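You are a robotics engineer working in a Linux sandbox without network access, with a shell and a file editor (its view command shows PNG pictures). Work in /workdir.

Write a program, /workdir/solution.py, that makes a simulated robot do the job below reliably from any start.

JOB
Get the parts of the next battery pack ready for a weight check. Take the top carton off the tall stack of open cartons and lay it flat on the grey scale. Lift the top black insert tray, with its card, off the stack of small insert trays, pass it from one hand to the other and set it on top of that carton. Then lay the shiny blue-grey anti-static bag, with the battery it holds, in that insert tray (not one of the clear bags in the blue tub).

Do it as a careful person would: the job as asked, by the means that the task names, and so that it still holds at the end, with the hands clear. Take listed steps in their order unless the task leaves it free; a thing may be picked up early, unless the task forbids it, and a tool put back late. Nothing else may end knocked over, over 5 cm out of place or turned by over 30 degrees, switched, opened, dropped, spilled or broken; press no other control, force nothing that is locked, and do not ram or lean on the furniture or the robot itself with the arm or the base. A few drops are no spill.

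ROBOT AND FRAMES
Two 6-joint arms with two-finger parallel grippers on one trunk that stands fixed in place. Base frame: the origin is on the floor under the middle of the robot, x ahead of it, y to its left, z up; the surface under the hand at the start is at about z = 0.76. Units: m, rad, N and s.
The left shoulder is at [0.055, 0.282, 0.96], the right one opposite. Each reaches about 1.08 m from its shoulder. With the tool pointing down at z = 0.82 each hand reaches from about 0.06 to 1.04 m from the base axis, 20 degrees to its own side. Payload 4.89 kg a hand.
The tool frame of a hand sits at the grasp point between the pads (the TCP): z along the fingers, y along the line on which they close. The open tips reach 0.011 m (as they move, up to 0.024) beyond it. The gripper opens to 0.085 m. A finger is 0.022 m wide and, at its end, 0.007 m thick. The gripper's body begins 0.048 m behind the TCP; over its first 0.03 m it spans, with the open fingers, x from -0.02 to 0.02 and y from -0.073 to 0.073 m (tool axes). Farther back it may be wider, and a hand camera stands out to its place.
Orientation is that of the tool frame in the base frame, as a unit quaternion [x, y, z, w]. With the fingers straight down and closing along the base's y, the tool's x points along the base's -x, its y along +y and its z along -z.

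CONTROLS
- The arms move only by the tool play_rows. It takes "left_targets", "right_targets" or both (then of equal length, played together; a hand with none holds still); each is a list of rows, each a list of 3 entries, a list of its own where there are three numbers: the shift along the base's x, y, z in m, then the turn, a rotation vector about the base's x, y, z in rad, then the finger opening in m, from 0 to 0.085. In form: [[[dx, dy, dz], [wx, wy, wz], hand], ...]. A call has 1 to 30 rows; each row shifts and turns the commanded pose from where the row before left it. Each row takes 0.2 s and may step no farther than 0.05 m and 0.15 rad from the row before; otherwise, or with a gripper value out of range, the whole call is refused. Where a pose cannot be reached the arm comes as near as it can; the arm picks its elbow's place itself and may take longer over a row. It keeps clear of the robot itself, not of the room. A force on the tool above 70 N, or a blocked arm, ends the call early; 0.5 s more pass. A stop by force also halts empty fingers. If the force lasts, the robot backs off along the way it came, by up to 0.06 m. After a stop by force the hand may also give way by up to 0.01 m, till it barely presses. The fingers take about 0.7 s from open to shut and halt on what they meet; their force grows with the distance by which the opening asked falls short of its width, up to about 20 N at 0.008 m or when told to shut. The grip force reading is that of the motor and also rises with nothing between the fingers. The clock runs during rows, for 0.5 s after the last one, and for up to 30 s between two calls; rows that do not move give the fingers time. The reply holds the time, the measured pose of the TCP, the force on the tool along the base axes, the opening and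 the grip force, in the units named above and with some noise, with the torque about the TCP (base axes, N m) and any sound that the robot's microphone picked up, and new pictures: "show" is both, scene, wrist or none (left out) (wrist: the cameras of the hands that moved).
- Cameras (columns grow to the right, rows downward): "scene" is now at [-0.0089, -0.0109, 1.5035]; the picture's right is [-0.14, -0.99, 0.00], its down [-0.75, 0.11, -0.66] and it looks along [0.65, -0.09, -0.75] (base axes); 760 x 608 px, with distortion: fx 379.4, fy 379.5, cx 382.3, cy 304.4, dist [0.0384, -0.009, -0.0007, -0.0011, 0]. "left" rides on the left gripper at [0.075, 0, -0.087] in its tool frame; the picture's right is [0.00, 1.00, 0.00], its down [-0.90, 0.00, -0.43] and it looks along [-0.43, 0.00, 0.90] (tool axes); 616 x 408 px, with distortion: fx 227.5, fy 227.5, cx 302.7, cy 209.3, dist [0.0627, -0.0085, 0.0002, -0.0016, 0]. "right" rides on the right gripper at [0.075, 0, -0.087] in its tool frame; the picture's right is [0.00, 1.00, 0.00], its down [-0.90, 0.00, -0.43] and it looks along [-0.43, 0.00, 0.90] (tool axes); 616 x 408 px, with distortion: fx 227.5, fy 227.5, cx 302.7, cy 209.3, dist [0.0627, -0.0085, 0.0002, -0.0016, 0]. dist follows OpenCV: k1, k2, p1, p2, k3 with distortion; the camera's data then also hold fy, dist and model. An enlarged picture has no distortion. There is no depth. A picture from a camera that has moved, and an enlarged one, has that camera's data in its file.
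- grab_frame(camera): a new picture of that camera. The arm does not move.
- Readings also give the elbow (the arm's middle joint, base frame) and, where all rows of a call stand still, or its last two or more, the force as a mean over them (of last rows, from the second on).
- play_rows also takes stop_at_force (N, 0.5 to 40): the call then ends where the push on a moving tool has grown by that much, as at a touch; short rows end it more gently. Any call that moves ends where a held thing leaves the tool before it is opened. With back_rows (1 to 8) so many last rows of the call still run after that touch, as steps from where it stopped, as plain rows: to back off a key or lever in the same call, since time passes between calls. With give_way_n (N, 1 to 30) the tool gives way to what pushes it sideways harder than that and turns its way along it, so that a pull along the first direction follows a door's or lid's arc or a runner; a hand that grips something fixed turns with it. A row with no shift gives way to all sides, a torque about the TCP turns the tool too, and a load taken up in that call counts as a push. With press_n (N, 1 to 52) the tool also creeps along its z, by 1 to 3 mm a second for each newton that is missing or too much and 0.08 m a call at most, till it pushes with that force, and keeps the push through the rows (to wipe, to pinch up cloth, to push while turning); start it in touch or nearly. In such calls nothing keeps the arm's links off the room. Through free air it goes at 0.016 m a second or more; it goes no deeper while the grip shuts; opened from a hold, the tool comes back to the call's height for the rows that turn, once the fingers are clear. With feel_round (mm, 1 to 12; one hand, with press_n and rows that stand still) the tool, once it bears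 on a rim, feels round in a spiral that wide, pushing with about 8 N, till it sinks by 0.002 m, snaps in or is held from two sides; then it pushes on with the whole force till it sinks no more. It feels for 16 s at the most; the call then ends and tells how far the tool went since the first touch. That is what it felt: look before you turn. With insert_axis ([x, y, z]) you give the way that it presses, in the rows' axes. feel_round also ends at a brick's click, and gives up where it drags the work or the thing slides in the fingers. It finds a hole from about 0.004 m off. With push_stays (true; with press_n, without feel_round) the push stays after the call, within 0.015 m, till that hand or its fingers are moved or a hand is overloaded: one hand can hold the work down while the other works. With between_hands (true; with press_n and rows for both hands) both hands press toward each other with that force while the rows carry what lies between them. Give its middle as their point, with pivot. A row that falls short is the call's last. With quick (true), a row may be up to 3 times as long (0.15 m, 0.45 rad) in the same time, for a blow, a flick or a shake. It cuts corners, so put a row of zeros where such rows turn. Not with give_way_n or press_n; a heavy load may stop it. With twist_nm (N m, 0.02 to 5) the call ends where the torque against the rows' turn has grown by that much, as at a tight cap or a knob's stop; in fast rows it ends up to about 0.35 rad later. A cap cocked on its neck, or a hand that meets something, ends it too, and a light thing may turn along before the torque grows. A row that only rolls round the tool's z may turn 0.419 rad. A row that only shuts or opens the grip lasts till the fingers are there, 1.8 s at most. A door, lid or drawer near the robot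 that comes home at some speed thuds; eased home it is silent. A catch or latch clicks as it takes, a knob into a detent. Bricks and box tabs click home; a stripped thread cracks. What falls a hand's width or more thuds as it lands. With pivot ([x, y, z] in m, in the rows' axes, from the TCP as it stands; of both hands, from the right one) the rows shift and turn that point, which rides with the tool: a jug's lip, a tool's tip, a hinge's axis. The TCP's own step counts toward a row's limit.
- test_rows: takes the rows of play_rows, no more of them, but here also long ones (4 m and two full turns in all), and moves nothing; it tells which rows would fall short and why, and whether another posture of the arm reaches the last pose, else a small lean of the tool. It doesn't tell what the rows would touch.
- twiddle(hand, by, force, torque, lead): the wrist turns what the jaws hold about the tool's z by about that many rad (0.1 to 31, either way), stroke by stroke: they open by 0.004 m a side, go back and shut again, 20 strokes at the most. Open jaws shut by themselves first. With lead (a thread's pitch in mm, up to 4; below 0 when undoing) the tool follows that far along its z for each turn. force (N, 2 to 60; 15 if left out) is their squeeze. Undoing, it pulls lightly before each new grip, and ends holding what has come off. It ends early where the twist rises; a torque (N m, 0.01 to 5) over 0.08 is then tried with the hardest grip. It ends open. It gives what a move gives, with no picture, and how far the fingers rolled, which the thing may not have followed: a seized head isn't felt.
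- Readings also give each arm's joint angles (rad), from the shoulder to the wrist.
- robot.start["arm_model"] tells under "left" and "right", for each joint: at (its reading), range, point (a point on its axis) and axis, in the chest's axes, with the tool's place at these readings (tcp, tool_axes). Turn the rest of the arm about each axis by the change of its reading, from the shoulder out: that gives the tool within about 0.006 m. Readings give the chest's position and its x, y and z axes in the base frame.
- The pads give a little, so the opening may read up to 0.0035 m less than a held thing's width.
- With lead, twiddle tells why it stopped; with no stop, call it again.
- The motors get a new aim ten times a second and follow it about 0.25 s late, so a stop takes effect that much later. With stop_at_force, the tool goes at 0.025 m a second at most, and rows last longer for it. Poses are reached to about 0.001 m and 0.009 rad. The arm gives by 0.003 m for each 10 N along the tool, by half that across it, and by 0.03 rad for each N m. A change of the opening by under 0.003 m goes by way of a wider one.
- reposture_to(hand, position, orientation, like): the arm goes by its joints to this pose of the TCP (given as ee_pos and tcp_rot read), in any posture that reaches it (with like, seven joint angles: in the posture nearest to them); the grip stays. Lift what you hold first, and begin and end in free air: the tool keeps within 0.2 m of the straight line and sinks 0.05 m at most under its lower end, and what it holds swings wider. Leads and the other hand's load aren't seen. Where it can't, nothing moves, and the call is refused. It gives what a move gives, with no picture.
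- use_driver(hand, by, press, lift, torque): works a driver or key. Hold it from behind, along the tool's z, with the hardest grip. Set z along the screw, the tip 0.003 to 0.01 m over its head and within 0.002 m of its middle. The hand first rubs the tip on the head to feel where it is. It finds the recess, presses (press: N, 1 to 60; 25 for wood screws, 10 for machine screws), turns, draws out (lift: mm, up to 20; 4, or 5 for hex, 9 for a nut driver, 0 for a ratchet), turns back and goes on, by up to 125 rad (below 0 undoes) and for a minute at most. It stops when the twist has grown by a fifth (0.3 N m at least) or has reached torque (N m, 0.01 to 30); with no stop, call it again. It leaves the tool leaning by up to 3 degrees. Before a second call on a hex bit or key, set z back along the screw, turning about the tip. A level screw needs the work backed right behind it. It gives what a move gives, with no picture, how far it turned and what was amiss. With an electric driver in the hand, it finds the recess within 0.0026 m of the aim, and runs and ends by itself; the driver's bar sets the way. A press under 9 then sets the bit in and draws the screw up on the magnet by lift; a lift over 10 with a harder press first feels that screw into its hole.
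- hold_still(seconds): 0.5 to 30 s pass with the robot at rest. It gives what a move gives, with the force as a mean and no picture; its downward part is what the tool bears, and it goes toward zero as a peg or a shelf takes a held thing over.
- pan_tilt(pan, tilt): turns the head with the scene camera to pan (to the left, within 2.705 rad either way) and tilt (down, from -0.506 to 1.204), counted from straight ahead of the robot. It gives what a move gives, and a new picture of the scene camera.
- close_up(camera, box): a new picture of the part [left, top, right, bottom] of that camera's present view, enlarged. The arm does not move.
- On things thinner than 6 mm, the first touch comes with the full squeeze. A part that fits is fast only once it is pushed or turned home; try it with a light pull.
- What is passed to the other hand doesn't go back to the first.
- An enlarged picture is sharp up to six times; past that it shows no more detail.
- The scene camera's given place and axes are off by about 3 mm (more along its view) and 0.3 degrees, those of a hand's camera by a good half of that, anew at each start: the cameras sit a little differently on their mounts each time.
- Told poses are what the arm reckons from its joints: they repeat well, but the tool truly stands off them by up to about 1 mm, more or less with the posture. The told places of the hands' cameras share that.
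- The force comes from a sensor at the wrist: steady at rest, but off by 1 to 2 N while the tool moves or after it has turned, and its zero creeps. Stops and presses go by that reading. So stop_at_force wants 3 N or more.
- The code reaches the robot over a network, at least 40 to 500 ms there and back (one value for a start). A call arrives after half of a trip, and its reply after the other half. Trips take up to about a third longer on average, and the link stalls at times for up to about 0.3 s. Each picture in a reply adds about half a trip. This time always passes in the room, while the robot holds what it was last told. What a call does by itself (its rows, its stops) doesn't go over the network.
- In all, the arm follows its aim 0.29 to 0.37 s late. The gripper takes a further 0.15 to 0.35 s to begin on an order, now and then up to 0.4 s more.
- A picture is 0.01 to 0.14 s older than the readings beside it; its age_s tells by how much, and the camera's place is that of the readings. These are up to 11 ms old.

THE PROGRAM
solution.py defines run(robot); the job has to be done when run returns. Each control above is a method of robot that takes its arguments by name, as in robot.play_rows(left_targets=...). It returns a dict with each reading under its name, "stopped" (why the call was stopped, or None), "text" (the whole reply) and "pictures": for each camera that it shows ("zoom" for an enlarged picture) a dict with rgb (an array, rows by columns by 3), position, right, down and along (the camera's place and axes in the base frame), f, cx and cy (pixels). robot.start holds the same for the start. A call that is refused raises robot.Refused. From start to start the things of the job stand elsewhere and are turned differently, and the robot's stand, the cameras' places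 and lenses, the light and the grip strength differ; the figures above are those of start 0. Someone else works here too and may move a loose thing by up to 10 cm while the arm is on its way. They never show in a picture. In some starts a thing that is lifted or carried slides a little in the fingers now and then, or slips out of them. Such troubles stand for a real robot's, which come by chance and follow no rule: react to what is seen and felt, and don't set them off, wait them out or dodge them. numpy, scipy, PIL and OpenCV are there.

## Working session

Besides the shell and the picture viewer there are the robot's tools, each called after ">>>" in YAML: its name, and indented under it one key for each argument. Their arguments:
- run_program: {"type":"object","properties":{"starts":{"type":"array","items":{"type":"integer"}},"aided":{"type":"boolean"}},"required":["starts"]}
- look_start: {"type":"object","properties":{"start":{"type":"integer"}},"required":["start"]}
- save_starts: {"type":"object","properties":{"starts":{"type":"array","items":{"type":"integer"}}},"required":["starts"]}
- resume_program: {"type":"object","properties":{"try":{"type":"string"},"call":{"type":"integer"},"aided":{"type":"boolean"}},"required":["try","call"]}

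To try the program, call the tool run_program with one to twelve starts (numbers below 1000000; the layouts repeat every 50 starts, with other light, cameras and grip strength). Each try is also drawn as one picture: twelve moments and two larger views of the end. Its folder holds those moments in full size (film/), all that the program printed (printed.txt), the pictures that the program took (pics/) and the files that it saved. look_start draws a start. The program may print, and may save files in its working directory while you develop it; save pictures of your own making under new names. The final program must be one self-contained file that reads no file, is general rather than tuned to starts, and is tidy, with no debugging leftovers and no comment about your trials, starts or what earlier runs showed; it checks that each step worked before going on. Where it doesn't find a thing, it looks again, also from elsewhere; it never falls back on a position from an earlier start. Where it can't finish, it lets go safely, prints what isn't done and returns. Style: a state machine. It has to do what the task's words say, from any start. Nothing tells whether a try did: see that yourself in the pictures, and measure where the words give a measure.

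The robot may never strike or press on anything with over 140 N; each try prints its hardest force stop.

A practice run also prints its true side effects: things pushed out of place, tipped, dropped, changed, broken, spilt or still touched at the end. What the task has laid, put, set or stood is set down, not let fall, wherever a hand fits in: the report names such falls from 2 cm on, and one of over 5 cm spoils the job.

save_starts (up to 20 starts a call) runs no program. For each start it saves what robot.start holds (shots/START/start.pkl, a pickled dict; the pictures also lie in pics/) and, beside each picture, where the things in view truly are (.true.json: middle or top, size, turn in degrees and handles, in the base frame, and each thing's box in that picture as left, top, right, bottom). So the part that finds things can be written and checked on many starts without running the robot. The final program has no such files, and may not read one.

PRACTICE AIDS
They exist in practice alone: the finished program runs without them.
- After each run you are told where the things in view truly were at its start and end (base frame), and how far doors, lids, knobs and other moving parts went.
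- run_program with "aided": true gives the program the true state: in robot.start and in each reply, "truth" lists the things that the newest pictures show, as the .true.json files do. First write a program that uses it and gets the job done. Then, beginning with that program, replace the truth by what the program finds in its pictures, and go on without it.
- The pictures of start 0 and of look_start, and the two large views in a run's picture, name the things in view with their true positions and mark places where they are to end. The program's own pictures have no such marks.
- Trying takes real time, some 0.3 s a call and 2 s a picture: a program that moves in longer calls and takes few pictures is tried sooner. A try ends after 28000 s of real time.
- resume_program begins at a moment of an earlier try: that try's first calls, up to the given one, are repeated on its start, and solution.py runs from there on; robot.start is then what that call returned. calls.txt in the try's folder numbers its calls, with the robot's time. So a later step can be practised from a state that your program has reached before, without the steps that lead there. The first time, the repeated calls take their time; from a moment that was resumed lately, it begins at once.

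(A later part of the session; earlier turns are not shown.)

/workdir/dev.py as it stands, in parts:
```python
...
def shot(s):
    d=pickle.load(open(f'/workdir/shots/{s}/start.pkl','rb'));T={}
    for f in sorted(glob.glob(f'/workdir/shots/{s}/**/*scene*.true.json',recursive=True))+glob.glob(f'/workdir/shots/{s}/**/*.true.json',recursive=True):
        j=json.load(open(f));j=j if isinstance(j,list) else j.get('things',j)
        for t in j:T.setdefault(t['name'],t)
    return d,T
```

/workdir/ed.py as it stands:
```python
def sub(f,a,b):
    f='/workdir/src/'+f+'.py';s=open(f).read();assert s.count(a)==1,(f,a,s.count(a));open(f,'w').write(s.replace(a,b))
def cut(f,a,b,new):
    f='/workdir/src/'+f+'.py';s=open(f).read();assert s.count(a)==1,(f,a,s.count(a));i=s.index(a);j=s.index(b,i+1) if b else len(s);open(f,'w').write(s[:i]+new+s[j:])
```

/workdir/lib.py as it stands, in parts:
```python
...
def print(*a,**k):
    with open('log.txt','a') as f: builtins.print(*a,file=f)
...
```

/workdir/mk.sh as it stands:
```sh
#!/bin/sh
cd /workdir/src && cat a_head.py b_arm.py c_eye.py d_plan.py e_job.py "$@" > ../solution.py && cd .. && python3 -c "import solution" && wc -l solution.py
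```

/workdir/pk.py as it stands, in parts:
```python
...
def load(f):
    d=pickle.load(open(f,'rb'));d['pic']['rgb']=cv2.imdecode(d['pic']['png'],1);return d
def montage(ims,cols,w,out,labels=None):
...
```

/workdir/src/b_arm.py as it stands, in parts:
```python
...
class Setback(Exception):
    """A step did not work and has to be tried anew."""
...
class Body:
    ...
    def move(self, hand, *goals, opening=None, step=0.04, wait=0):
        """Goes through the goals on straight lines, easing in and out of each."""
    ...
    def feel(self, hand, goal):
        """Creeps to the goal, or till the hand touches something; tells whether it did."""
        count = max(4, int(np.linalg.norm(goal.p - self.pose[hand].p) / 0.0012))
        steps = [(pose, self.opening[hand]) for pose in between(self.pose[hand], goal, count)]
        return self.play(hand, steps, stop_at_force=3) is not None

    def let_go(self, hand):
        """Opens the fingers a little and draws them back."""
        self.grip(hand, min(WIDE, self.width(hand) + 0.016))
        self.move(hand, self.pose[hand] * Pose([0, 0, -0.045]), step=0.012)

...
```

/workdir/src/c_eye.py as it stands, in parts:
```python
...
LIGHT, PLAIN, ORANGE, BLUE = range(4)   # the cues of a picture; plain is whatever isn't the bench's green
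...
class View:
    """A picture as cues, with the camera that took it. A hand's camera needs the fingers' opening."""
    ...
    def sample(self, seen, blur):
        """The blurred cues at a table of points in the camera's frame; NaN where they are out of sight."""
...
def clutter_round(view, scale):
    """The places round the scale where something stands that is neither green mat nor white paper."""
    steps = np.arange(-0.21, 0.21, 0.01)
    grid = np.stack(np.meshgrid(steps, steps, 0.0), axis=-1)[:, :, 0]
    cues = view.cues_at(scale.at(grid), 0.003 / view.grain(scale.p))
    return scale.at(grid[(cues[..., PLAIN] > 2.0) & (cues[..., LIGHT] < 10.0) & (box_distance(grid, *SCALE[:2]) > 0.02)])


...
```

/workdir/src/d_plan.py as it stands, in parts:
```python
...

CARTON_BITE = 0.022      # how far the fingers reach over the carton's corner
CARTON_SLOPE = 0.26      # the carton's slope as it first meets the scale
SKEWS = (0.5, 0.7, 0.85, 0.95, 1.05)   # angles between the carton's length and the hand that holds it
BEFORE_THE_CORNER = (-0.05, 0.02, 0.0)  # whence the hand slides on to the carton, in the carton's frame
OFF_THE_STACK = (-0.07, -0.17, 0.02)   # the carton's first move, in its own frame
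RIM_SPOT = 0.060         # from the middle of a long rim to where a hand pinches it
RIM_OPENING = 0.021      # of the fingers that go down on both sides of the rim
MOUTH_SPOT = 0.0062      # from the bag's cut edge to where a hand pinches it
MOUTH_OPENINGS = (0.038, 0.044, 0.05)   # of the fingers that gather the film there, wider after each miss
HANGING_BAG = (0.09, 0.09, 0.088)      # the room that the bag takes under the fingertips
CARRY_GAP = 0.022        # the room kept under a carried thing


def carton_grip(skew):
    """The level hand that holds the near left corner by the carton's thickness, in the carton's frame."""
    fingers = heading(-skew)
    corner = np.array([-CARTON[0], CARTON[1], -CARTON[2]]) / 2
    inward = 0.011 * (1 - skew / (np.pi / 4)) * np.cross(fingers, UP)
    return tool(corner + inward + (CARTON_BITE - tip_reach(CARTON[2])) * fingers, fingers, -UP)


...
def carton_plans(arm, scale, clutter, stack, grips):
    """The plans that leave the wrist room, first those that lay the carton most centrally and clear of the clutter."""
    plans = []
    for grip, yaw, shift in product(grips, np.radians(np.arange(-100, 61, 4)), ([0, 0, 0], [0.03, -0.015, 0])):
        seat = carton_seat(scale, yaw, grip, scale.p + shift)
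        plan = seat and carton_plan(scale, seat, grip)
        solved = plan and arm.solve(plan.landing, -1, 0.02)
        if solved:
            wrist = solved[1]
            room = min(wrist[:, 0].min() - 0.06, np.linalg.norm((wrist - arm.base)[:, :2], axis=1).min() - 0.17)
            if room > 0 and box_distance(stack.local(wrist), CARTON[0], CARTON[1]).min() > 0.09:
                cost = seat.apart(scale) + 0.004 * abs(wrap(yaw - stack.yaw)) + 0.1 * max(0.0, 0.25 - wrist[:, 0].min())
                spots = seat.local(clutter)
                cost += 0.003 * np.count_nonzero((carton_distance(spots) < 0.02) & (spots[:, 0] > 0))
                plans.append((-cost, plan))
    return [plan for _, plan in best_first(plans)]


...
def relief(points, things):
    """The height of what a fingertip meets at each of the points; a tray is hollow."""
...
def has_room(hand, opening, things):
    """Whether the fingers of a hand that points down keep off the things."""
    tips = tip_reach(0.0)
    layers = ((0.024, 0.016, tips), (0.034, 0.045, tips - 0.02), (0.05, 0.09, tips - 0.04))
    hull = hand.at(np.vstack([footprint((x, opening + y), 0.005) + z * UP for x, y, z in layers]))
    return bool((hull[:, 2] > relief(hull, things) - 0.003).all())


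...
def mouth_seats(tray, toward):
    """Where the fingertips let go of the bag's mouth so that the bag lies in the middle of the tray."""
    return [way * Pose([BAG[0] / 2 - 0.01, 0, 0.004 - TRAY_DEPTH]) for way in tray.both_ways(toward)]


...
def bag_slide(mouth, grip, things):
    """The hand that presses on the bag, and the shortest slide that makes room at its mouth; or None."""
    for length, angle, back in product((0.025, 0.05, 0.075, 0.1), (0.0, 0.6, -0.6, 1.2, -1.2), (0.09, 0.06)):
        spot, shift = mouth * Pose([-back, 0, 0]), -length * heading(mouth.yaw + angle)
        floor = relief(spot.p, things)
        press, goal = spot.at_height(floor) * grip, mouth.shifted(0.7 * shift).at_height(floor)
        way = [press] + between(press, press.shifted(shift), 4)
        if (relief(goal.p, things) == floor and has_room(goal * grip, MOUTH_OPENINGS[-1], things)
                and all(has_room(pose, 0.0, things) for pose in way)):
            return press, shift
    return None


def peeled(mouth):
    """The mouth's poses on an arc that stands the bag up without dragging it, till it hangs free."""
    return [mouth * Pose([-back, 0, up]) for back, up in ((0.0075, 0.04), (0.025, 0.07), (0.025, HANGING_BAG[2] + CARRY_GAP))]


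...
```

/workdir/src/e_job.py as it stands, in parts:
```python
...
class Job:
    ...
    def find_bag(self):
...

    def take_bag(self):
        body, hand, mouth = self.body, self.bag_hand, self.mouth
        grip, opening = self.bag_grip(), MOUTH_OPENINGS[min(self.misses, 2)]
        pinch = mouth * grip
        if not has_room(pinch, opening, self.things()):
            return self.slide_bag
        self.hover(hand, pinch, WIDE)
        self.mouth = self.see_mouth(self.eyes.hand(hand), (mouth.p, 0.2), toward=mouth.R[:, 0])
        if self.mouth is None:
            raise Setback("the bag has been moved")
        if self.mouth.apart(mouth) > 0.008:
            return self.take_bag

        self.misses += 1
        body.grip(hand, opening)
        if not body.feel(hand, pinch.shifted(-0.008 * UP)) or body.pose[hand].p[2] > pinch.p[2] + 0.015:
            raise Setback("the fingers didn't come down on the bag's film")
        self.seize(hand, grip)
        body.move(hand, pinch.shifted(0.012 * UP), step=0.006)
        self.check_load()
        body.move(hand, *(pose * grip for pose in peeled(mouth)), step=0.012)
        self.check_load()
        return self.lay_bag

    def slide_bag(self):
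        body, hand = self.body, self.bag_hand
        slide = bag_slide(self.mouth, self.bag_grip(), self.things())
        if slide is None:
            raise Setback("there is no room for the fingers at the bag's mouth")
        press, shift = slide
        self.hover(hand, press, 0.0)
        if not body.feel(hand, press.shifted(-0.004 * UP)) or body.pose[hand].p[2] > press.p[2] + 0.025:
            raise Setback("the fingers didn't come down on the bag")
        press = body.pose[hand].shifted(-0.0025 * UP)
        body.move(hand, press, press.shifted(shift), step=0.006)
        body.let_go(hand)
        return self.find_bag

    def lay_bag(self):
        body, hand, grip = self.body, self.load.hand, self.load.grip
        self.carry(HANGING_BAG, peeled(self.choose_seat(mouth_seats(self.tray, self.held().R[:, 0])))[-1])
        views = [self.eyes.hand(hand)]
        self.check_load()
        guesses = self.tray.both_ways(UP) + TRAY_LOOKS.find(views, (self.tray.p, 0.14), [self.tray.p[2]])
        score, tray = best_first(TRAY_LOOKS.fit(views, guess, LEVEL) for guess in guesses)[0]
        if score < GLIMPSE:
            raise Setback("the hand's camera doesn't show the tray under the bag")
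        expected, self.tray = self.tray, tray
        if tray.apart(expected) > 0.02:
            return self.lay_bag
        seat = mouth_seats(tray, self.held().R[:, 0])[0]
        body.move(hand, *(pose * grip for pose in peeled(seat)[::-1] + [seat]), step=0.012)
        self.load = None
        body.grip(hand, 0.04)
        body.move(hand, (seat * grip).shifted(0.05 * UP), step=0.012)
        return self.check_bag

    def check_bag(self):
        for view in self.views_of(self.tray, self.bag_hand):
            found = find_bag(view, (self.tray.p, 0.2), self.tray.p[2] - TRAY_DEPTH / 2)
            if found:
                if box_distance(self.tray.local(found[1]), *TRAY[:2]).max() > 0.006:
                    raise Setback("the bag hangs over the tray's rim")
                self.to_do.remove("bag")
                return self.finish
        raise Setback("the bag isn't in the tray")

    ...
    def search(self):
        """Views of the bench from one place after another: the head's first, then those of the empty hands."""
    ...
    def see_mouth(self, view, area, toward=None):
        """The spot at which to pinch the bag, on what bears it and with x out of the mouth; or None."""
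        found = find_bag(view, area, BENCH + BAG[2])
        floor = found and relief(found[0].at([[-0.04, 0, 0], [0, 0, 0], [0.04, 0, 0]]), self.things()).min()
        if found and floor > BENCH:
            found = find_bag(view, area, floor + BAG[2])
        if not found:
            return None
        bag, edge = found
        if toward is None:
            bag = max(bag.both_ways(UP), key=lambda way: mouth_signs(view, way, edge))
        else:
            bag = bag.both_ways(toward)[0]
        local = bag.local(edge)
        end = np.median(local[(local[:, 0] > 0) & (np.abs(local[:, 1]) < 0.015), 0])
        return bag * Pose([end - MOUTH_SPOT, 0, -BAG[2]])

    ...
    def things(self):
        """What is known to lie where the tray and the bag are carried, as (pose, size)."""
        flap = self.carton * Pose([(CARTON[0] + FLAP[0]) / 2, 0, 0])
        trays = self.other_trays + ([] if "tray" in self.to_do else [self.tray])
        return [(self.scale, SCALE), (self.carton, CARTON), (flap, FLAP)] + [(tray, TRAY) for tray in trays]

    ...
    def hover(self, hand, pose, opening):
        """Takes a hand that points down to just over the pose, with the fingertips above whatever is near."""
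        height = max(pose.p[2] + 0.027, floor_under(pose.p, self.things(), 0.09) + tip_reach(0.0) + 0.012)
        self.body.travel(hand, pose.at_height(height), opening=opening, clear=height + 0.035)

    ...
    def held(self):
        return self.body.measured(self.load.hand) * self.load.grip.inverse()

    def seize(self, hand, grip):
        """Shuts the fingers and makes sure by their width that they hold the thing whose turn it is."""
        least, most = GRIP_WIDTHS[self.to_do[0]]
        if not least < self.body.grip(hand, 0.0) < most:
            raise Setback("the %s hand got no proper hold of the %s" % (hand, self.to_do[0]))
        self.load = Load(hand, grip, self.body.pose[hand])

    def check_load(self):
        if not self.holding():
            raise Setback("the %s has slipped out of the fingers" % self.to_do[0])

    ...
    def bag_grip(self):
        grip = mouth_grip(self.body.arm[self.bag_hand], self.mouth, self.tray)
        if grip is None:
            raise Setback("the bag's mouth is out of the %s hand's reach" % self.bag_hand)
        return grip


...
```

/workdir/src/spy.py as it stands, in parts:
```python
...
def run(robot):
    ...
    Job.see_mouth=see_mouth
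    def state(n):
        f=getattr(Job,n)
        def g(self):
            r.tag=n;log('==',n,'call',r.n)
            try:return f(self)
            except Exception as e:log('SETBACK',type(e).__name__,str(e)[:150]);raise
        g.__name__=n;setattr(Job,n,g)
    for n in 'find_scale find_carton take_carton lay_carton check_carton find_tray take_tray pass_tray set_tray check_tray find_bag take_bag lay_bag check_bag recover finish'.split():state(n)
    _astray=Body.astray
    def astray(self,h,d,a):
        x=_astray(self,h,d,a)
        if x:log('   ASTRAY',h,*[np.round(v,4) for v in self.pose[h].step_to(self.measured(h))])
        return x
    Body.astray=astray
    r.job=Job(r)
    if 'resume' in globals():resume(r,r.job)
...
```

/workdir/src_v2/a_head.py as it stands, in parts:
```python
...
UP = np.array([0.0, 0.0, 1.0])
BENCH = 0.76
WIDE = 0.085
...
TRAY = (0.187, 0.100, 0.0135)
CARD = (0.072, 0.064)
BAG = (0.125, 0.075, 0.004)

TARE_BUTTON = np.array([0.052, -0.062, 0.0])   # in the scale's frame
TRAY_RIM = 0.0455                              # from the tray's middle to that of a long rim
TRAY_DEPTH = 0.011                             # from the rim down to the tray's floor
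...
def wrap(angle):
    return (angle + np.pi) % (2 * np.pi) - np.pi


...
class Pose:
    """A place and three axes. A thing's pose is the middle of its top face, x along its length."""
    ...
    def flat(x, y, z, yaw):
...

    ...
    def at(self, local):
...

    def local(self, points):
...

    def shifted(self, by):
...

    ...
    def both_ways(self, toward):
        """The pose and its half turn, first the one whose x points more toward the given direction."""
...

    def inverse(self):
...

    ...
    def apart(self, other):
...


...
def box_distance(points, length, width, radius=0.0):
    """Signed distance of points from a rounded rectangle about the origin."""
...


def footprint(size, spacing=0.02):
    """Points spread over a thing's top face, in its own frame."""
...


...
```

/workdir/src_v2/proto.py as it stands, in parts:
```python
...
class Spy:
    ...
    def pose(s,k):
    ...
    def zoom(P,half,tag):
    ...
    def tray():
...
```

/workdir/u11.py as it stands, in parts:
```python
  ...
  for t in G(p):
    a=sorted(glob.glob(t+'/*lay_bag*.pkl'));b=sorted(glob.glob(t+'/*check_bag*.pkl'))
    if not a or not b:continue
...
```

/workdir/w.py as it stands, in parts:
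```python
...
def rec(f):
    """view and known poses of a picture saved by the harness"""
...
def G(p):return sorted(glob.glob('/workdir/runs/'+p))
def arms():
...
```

View /workdir/v/m.png

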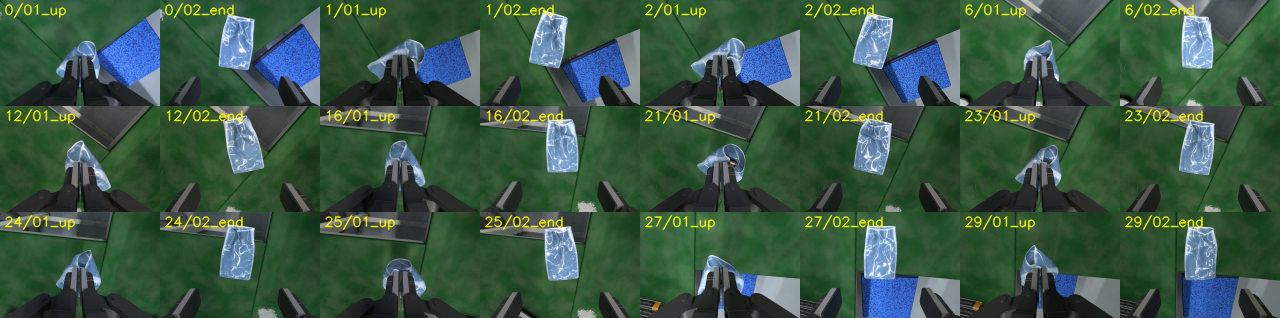

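```bash
cd /workdir && cat > u13.py <<'E'
from w import *
import json,re
rows=[]
def feats(v,tips_ray=None):
    cue=cv2.GaussianBlur(v.cues[...,BLUE],(0,0),v.focal[0]/227)
    a=(np.arange(cue.shape[1])-v.centre[0])/v.focal[0];b=(np.arange(cue.shape[0])-v.centre[1])/v.focal[1]
    return cue,a,b
for t in G('037*')+G('044*'):
    s=int(t.split('start')[1]);j=sorted(glob.glob(t+'/pics/*zoom.json'))[0];p=json.load(open(j));p['rgb']=cv2.imread(j[:-4]+'png')[...,::-1]
    off=float(re.search(r'mid \[\s*([-\d.]+)\s+([-\d.]+)',open(t+'/log.txt').read())[2])
    rnd=np.random.default_rng(int(shot(s)[0]['left_ee_pos'][0]*1e4));dx,dy=rnd.normal()*1.2,rnd.normal()*1.5
    rows.append((t[14:],off,round(dx,1),round(dy,1)))
for r in sorted(rows,key=lambda r:r[3]):print(*r)
print({k:v for k,v in p.items() if k!='rgb'})
E
python3 u13.py
```

```text
037_start20 21.0 0.5 -3.9
044_start2 14.0 -0.7 -3.1
037_start14 14.0 0.2 -2.5
044_start12 -7.0 0.1 -2.1
044_start1 22.0 1.2 -2.0
037_start28 8.0 2.7 -1.0
044_start0 6.0 0.9 -1.0
044_start24 4.0 0.5 -0.9
037_start11 0.0 -0.7 -0.8
037_start25 -3.0 -2.1 -0.6
044_start25 -3.0 -2.1 -0.6
037_start16 -6.0 -1.9 -0.5
044_start16 -5.0 -1.9 -0.5
044_start6 5.0 1.3 -0.3
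037_start22 0.0 0.5 -0.1
037_start26 -2.0 -0.3 0.1
037_start27 -5.0 0.4 0.2
044_start27 -1.0 0.4 0.2
037_start21 -4.0 0.5 1.1
044_start21 16.0 0.5 1.1
044_start23 4.0 -0.7 1.1
037_start13 5.0 -2.6 1.2
037_start29 -4.0 -0.7 1.9
044_start29 -2.0 -0.7 1.9
{'position': [0.4946, 0.1268, 0.986], 'right': [0.8082, 0.5889, -0.0045], 'down': [0.5355, -0.7317, 0.4216], 'along': [0.2449, -0.3432, -0.9067], 'f': 430.8, 'cx': 306.9, 'cy': 178.5, 'age_s': 0.031}
```

```bash
cd /workdir && cat > u13.py <<'E'
from w import *
import json,re
rows=[];ims=[]
def feats(v):
    a,b=np.meshgrid(np.arange(-.4,.401,.005),np.arange(-.15,.3,.005))
    cue=np.nan_to_num(v.sample(np.dstack([a,b,np.ones_like(a)]),v.focal[0]/227)[...,BLUE])
    m=cv2.morphologyEx(np.uint8(cue>1.0),cv2.MORPH_OPEN,np.ones((3,3),np.uint8))>0
    ims.append(np.dstack([np.uint8(np.clip(cue*80,0,255))]*2+[np.uint8(m*255)]))
    lo=m&(b>.12);hi=m&(b<.05)
    if not lo.any():return [np.nan]*4
    return [min(a[lo].min(),-.12)+max(a[lo].max(),.12),(a[lo].sum())*.005**2*100,a[hi].mean() if hi.any() else 0,b[m].min()]
for t in G('037*')+G('044*'):
    j=sorted(glob.glob(t+'/pics/*zoom.json'))[0];p=json.load(open(j));p['rgb']=cv2.imread(j[:-4]+'png')[...,::-1]
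    off=float(re.search(r'mid \[\s*([-\d.]+)\s+([-\d.]+)',open(t+'/log.txt').read())[2])
    rows.append((t[14:],off,*feats(View(p,0.002))))
for t in G('021*')+G('022*')+G('030*'):
    a=sorted(glob.glob(t+'/*lay_bag*.pkl'));b=sorted(glob.glob(t+'/*check_bag*.pkl'))
    if not a or not b:continue
    d,v,K=rec(b[0]);f=find_bag(v,(K['tray'].p,.2),K['tray'].p[2]-TRAY_DEPTH/2)
    d,v0,K0=rec(a[0]);tr=K['tray'].both_ways(K0['hand'].R[:,0])[0]
    if f:rows.append((t[14:],tr.local(f[0].p)[1]*1000,*feats(v0)))
o=np.argsort([r[1] for r in rows])
montage([ims[i] for i in o],9,142,'v/m.png',['%s %.0f'%(rows[i][0][1:].replace('start',''),rows[i][1]) for i in o])
X=np.array([r[1:] for r in rows]);X=X[~np.isnan(X).any(1)]
for cols in ([1],[2],[3],[1,3],[2,3],[1,2,3]):
    A=np.column_stack([X[:,cols],np.ones(len(X))]);k=np.linalg.lstsq(A,X[:,0],rcond=None)[0];r=X[:,0]-A@k;print(cols,k.round(1),r.std().round(1),np.abs(r).max().round(1),X[:,0].std().round(1))
E
python3 u13.py
```

```text
[1] [-37.7   4.6] 6.5 21.9 6.9
[2] [7.2 1.8] 6.7 19.2 6.9
[3] [67.9  0.8] 6.0 18.1 6.9
[1, 3] [-46.3  75.4   3. ] 5.3 14.7 6.9
[2, 3] [-3.9 76.6  1. ] 6.0 17.7 6.9
[1, 2, 3] [-94.6  22.8  32.4   4.3] 4.8 14.1 6.9
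```

View /workdir/v/m.png

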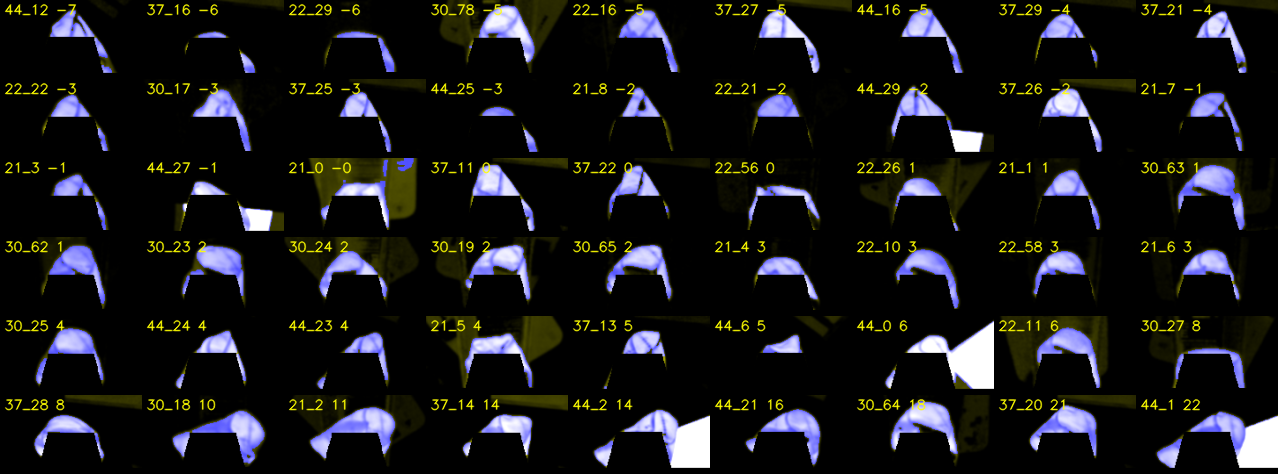

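```bash
cd /workdir && python3 - <<'E'
s=open('u13.py').read()
s=s.replace("np.uint8(cue>1.0)","np.uint8((cue>1.0)&(cv2.dilate(cue,np.ones((7,7)))<4.2))")
s=s.replace("b[m].min()]","a[m&(b<b[m].min()+.04)].mean(),a[hi].max()+a[hi].min(),np.cov(a[m],b[m])[0,1]*100]").replace("[np.nan]*4","[np.nan]*6")
s=s.replace("([1],[2],[3],[1,3],[2,3],[1,2,3])","([1],[2],[3],[4],[5],[6],[1,3],[1,4],[3,6],[1,2,3])")
s+="\nprint(X[np.argsort(X[:,0])][:,[0,1,4,6]].round(2).tolist())"
open('u13.py','w').write(s)
E
python3 u13.py
```

```text
[1] [-85.5   5.6] 5.1 13.7 6.9
[2] [-64.8   4.9] 5.5 16.1 6.9
[3] [89.9  0.7] 6.1 17.5 6.9
[4] [43.8  1.3] 6.5 18.4 6.9
[5] [40.   1.3] 6.5 18.7 6.9
[6] [-13.1   4.4] 5.1 15.5 6.9
[1, 3] [-74.   53.2   4.1] 4.8 14.2 6.9
[1, 4] [-79.4  20.6   4.8] 5.0 14.0 6.9
[3, 6] [ 24.1 -11.7   3.7] 5.0 15.5 6.9
[1, 2, 3] [-51.  -21.8  55.5   4. ] 4.7 14.5 6.9
[[-7.0, 0.11, -0.0, 0.51], [-6.0, 0.12, -0.0, 0.83], [-5.58, 0.1, 0.01, 0.58], [-5.31, 0.06, 0.05, 0.26], [-5.3, 0.1, 0.03, 0.41], [-5.0, 0.1, -0.02, 0.58], [-5.0, 0.1, 0.01, 0.5], [-4.0, 0.06, -0.01, 0.15], [-4.0, 0.1, 0.08, 0.37], [-3.24, 0.09, -0.0, 0.48], [-3.16, 0.09, 0.04, 0.37], [-3.0, 0.08, 0.02, 0.4], [-3.0, 0.11, 0.0, 0.79], [-2.0, -0.01, -0.05, -0.04], [-2.0, 0.09, 0.02, 0.42], [-1.34, 0.08, 0.03, 0.32], [-1.0, 0.08, 0.02, 0.39], [-1.0, 0.08, -0.05, 0.6], [-0.1, 0.0, 0.27, -0.53], [0.0, 0.09, -0.03, 0.53], [0.0, 0.0, -0.02, -0.04], [0.17, 0.04, -0.01, 0.06], [0.97, 0.04, -0.02, 0.14], [1.04, 0.08, 0.02, 0.32], [1.19, 0.05, 0.04, 0.3], [1.48, 0.07, 0.04, 0.21], [1.77, 0.0, 0.02, 0.04], [1.85, -0.02, -0.03, -0.04], [2.27, 0.01, 0.06, 0.03], [2.37, 0.0, 0.05, -0.05], [2.72, 0.09, 0.0, 0.31], [2.74, 0.08, 0.01, 0.38], [2.75, -0.05, -0.01, -0.15], [3.23, 0.06, 0.02, 0.12], [3.59, -0.01, 0.01, -0.14], [4.0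, -0.02, 0.06, -0.19], [4.0, -0.02, 0.09, -0.25], [4.03, 0.02, 0.0, 0.18], [5.0, -0.07, 0.04, -0.07], [6.0, -0.02, 0.06, -0.45], [6.48, 0.08, 0.02, 0.27], [7.88, 0.04, 0.03, 0.27], [8.0, -0.02, -0.03, -0.07], [9.63, 0.05, 0.16, -0.1], [11.37, -0.05, 0.09, -0.38], [14.0, -0.0, 0.08, -0.12], [14.0, -0.05, 0.12, -0.76], [16.0, 0.02, 0.09, 0.09], [18.0, 0.02, 0.02, 0.02], [21.0, -0.02, 0.03, -0.09], [22.0, -0.09, 0.09, -0.93]]
```

```bash
cd /workdir && ./mk.sh && cat > u12.py <<'E'
from w import *
import json
E=[]
for t in G('030*')+G('021*')+G('022*'):
    f=sorted(glob.glob(t+'/*take_bag*.pkl'));l=sorted(glob.glob(t+'/*lay_bag*.pkl'));s=int(t.split('start')[1])%50
    if not f or not l:continue
    T=json.load(open(glob.glob(f'shots/{s}/pics/*scene.true.json')[0]));T=T if isinstance(T,list) else T.get('things',T)
    c=np.array([x for x in T if 'static' in x['name']][0]['corners']);c=c[np.argsort(c[:,0])];x=c[:2].mean(0)-c[2:].mean(0)
    g=Pose.flat(*c[:2].mean(0)[:2],BENCH,np.arctan2(x[1],x[0]))
    a=Pose(*load(f[0])['known']['mouth']);b=Pose(*load(l[0])['known']['mouth'])
    print(t[14:],len(f),(g.local(a.p)[:2]*1000).round(1),(g.local(b.p)[:2]*1000).round(1) if len(f)==1 else '',end=' | ')
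E
python3 u12.py
```

```text
1447 solution.py
030_start17 1 [-8.9  1.1] [-10.8   1.3] | 030_start18 2 [-7.8 -1.9]  | 030_start19 1 [-8.  -0.9] [-9.2 -1.8] | 030_start23 2 [-9.3 -1.1]  | 030_start24 2 [-6.7  1. ]  | 030_start25 1 [-7.8  0. ] [-12.   -0.5] | 030_start27 1 [-8.3 -1.8] [-10.6  -2.5] | 030_start62 2 [-8.3 -0.7]  | 030_start63 1 [-8.9 -1. ] [-12.7  -1.4] | 030_start64 6 [-9. -0.]  | 030_start65 1 [-8.3 -0.6] [-11.5  -1.1] | 030_start78 2 [-8.3  0.2]  | 021_start0 1 [-7.2 -0.1] [-7.2 -0.1] | 021_start1 1 [-7.9 -0. ] [-7.9 -0. ] | 021_start2 1 [-6.  -1.6] [-6.  -1.6] | 021_start3 1 [-7.5 -2.2] [-7.5 -2.2] | 021_start4 1 [-8.5 -2.6] [-8.5 -2.6] | 021_start5 1 [-7.5 -1.2] [-7.5 -1.2] | 021_start6 1 [-6.4  0.2] [-6.4  0.2] | 021_start7 1 [-7.3 -1.6] [-7.3 -1.6] | 021_start8 1 [-8.   2.5] [-8.   2.5] | 022_start10 1 [-5.8 -2.3] [-5.8 -2.3] | 022_start11 1 [-7.4 -2. ] [-7.4 -2. ] | 022_start16 1 [-8.3  0.3] [-8.3  0.3] | 022_start21 1 [-8.9 -0.5] [-8.9 -0.5] | 022_start22 1 [-9.2  0. ] [-9.2  0. ] | 022_start26 1 [-6.3  0.7] [-6.3  0.7] | 022_start29 1 [-8.5 -1.3] [-8.5 -1.3] | 022_start56 1 [-7.8 -1.1] [-7.8 -1.1] | 022_start58 1 [-7.6  1. ] [-7.6  1. ] | 
```

```bash
cd /workdir && python3 - <<'E'
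from ed import *
cut('d_plan','CARTON_BITE = ','\n\ndef carton_grip','''CARTON_BITE = 0.022                      # how far the fingers reach over the carton's corner
CARTON_SLOPE = 0.26                      # the carton's slope as it first meets the scale
SKEWS = (0.5, 0.7, 0.85, 0.95, 1.05)     # angles between the carton's length and the hand that holds it
BEFORE_THE_CORNER = (-0.05, 0.02, 0.0)   # whence the hand slides on to the carton, in the carton's frame
OFF_THE_STACK = (-0.07, -0.17, 0.02)     # the carton's first move, in its own frame
RIM_SPOT = 0.060                         # from the middle of a long rim to where a hand pinches it
RIM_OPENING = 0.021                      # of the fingers that go down on both sides of the rim
MOUTH_SPOT = 0.0062                      # from the bag's cut edge to where a hand pinches it
MOUTH_OPENING = 0.048                    # of the fingers that come down on the film there
FOLD_OPENING = 0.025                     # of the fingers once the film has risen between them
HANGING_BAG = (0.09, 0.09, 0.088)        # the room that the bag takes under the fingertips
CARRY_GAP = 0.022                        # the room kept under a carried thing
''')
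sub('d_plan','MOUTH_OPENINGS[-1]','MOUTH_OPENING')
cut('e_job','    def take_bag','    def slide_bag','''    def take_bag(self):
        body, hand, mouth, grip = self.body, self.bag_hand, self.mouth, self.bag_grip()
        pinch = mouth * grip
        if not has_room(pinch, MOUTH_OPENING, self.things()):
            return self.slide_bag
        self.hover(hand, pinch, WIDE)
        seen = self.see_mouth(self.eyes.hand(hand), (mouth.p, 0.2), toward=mouth.R[:, 0])
        if seen is None or seen.apart(mouth) > 0.008:
            raise Setback("the bag isn't where it was")

        body.grip(hand, MOUTH_OPENING)
        if not body.feel(hand, pinch.shifted(-0.008 * UP)) or body.pose[hand].p[2] > pinch.p[2] + 0.015:
            raise Setback("the fingers didn't come down on the bag's film")
        body.grip(hand, FOLD_OPENING)
        if self.misses % 2 == 0:   # easing off here keeps the lower film out of the fold
            body.move(hand, body.pose[hand].shifted(0.003 * UP))
        self.misses += 1
        self.seize(hand, grip)
        body.move(hand, pinch.shifted(0.012 * UP), step=0.006)
        self.check_load()
        body.move(hand, *(pose * grip for pose in peeled(mouth)), step=0.012)
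        self.check_load()
        self.misses = 0
        return self.lay_bag

''')
sub('e_job','''        body.let_go(hand)
        return self.find_bag
''','''        body.let_go(hand)
        return self.check_bag if self.visits[self.check_bag] else self.find_bag
''')
sub('e_job','''        expected, self.tray = self.tray, tray
        if tray.apart(expected) > 0.02:
            return self.lay_bag
        seat = mouth_seats(tray, self.held().R[:, 0])[0]
''','''        if (np.abs(self.tray.local(tray.p)[:2]) > [0.02, 0.008]).any():
            self.tray = tray
            return self.lay_bag
        seat = mouth_seats(self.tray, self.held().R[:, 0])[0]
''')
sub('e_job','''                if box_distance(self.tray.local(found[1]), *TRAY[:2]).max() > 0.006:
                    raise Setback("the bag hangs over the tray's rim")
''','''                battery = self.tray.local(found[0].at(footprint(BATTERY)))
                if box_distance(battery, *TRAY[:2]).max() > -0.005:
                    raise Setback("the bag lies on the tray's rim")
''')
sub('a_head','BAG = (0.125, 0.075, 0.004)\n','BAG = (0.125, 0.075, 0.004)\nBATTERY = (0.088, 0.037)\n')
sub('e_job','''        found = find_bag(view, area, BENCH + BAG[2])
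        floor = found and relief(found[0].at([[-0.04, 0, 0], [0, 0, 0], [0.04, 0, 0]]), self.things()).min()
        if found and floor > BENCH:
            found = find_bag(view, area, floor + BAG[2])
''','''        found = find_bag(view, area, area[0][2] + BAG[2])
        if found:
            floor = relief(found[0].at([[-0.04, 0, 0], [0, 0, 0], [0.04, 0, 0]]), self.things()).min()
            found = find_bag(view, area, floor + BAG[2])
''')
sub('spy','find_bag take_bag','find_bag take_bag slide_bag')
E
./mk.sh; cat > u12.py <<'E'
from w import *
import json,solution
A=arms()['left'];E=[]
for t in G('030*')+G('021*')+G('022*'):
    s=int(t.split('start')[1])%50
    T=json.load(open(glob.glob(f'shots/{s}/pics/*scene.true.json')[0]));T=T if isinstance(T,list) else T.get('things',T)
    c=np.array([x for x in T if 'static' in x['name']][0]['corners']);c=c[np.argsort(c[:,0])];x=c[:2].mean(0)-c[2:].mean(0)
    g=Pose.flat(*c[:2].mean(0)[:2],BENCH,np.arctan2(x[1],x[0]))
    f=sorted(glob.glob(t+'/*find_bag_right.pkl'))
    if f:
        d,v,K=rec(f[0]);bag,edge=find_bag(v,(g.p,.2),BENCH+BAG[2]);bag=bag.both_ways(g.R[:,0])[0];l=bag.local(edge);e=l[(l[:,0]>.04)&(l[:,0]<.054)]
        y=(np.median(e[e[:,1]>0,1])+np.median(e[e[:,1]<0,1]))/2
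        E.append([g.local(bag.at([.055,0,0]))[1],g.local(bag.at([.055,y,0]))[1]])
    z=sorted(glob.glob(t+'/*find_scale_zoom.pkl'))[-1];f=sorted(glob.glob(t+'/*take_carton*.pkl'))[0]
    K={k:Pose(*v) for k,v in load(f)['known'].items()};cl=clutter_round(rec(z)[1],K['scale'])
    P=carton_plans(A,K['scale'],cl,K['carton'],[carton_grip(k) for k in SKEWS]);o=[];best=9
    for p in P:
        seat=(p.landing*p.grip.inverse());yw=seat.yaw
        if abs(yw)<best-.15:best=abs(yw);o.append('%d:%d'%(np.degrees(yw),seat.apart(K['scale'])*1000))
    print(s,K['scale'].p[:2].round(2),*o)
print(np.mean(E,0)*1000,np.std(E,0)*1000)
E
python3 u12.py
```

```text
1451 solution.py
17 [ 0.36 -0.18] -23:7 -11:23 0:23
18 [ 0.36 -0.43] -51:8 -39:12 -23:24 -11:31 0:47
19 [ 0.45 -0.14] 32:7 20:13 8:25
23 [ 0.59 -0.25] 4:26
24 [ 0.43 -0.14] -95:7 -63:1 -35:21 -23:36 -11:52
25 [ 0.47 -0.23] 0:7
27 [ 0.48 -0.13] 4:7
12 [ 0.32 -0.31] -19:7 -7:7
13 [ 0.59 -0.23] -7:20
14 [ 0.57 -0.24] 60:4 48:7 -39:28 28:29
15 [ 0.4  -0.09] 28:7 16:15 4:25
28 [ 0.51 -0.24] 0:8
0 [ 0.39 -0.26] -99:8 -87:10 48:7 36:4 24:13 12:23 0:38
1 [ 0.39 -0.06] 8:7
10 [0.37 0.03] -11:7 0:7
2 [ 0.44 -0.39] -83:7 -71:10 -51:21 -39:32 28:23 16:38
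3 [ 0.43 -0.17] 4:7
4 [ 0.43 -0.23] -91:3 40:7 28:15 16:27 4:41
5 [ 0.52 -0.36] -27:7 -15:3 -3:10
6 [ 0.46 -0.31] 48:7 36:15 24:25 12:40 0:53
7 [ 0.46 -0.35] 32:7 20:15 8:25
8 [0.39 0.04] -15:7 -3:7
10 [0.37 0.03] -11:7 0:7
11 [ 0.4  -0.07] 60:8 -51:12 -39:26 -27:39 16:51
16 [ 0.49 -0.32] 16:7 4:3
20 [ 0.65 -0.35] -51:8 -39:8 -7:21
21 [ 0.38 -0.4 ] -23:7 -11:15 0:23
22 [ 0.39 -0.02] 12:7 0:4
26 [ 0.43 -0.38] -7:7
29 [ 0.54 -0.33] 24:7 12:5 0:13
6 [ 0.46 -0.31] 48:7 36:15 24:25 12:40 0:53
8 [0.4  0.05] -15:7 -3:7
[-0.736 -0.426] [1.017 1.015]
```

```bash
cd /workdir && python3 - <<'E'
from ed import *
sub('d_plan','0.004 * abs(wrap(yaw - stack.yaw))','0.008 * abs(wrap(yaw - stack.yaw))')
E
python3 mm.py "{0:[('shift','lay_carton','scale',(.05,.08))],1:[('shift','set_tray','scale carton',(-.05,.06))],2:[('shift','lay_bag','scale carton tray',(.06,.06))],3:[('shift','take_bag','mouth',(-.05,.06))],5:[('shift','take_tray','tray',(-.03,.05))],7:[('drop','lay_bag',3,.5)],6:[],9:[],20:[],14:[]}" && ./mk.sh spy.py mis.py
```

```text
closest keys 0.04869425017391695
1552 solution.py
```

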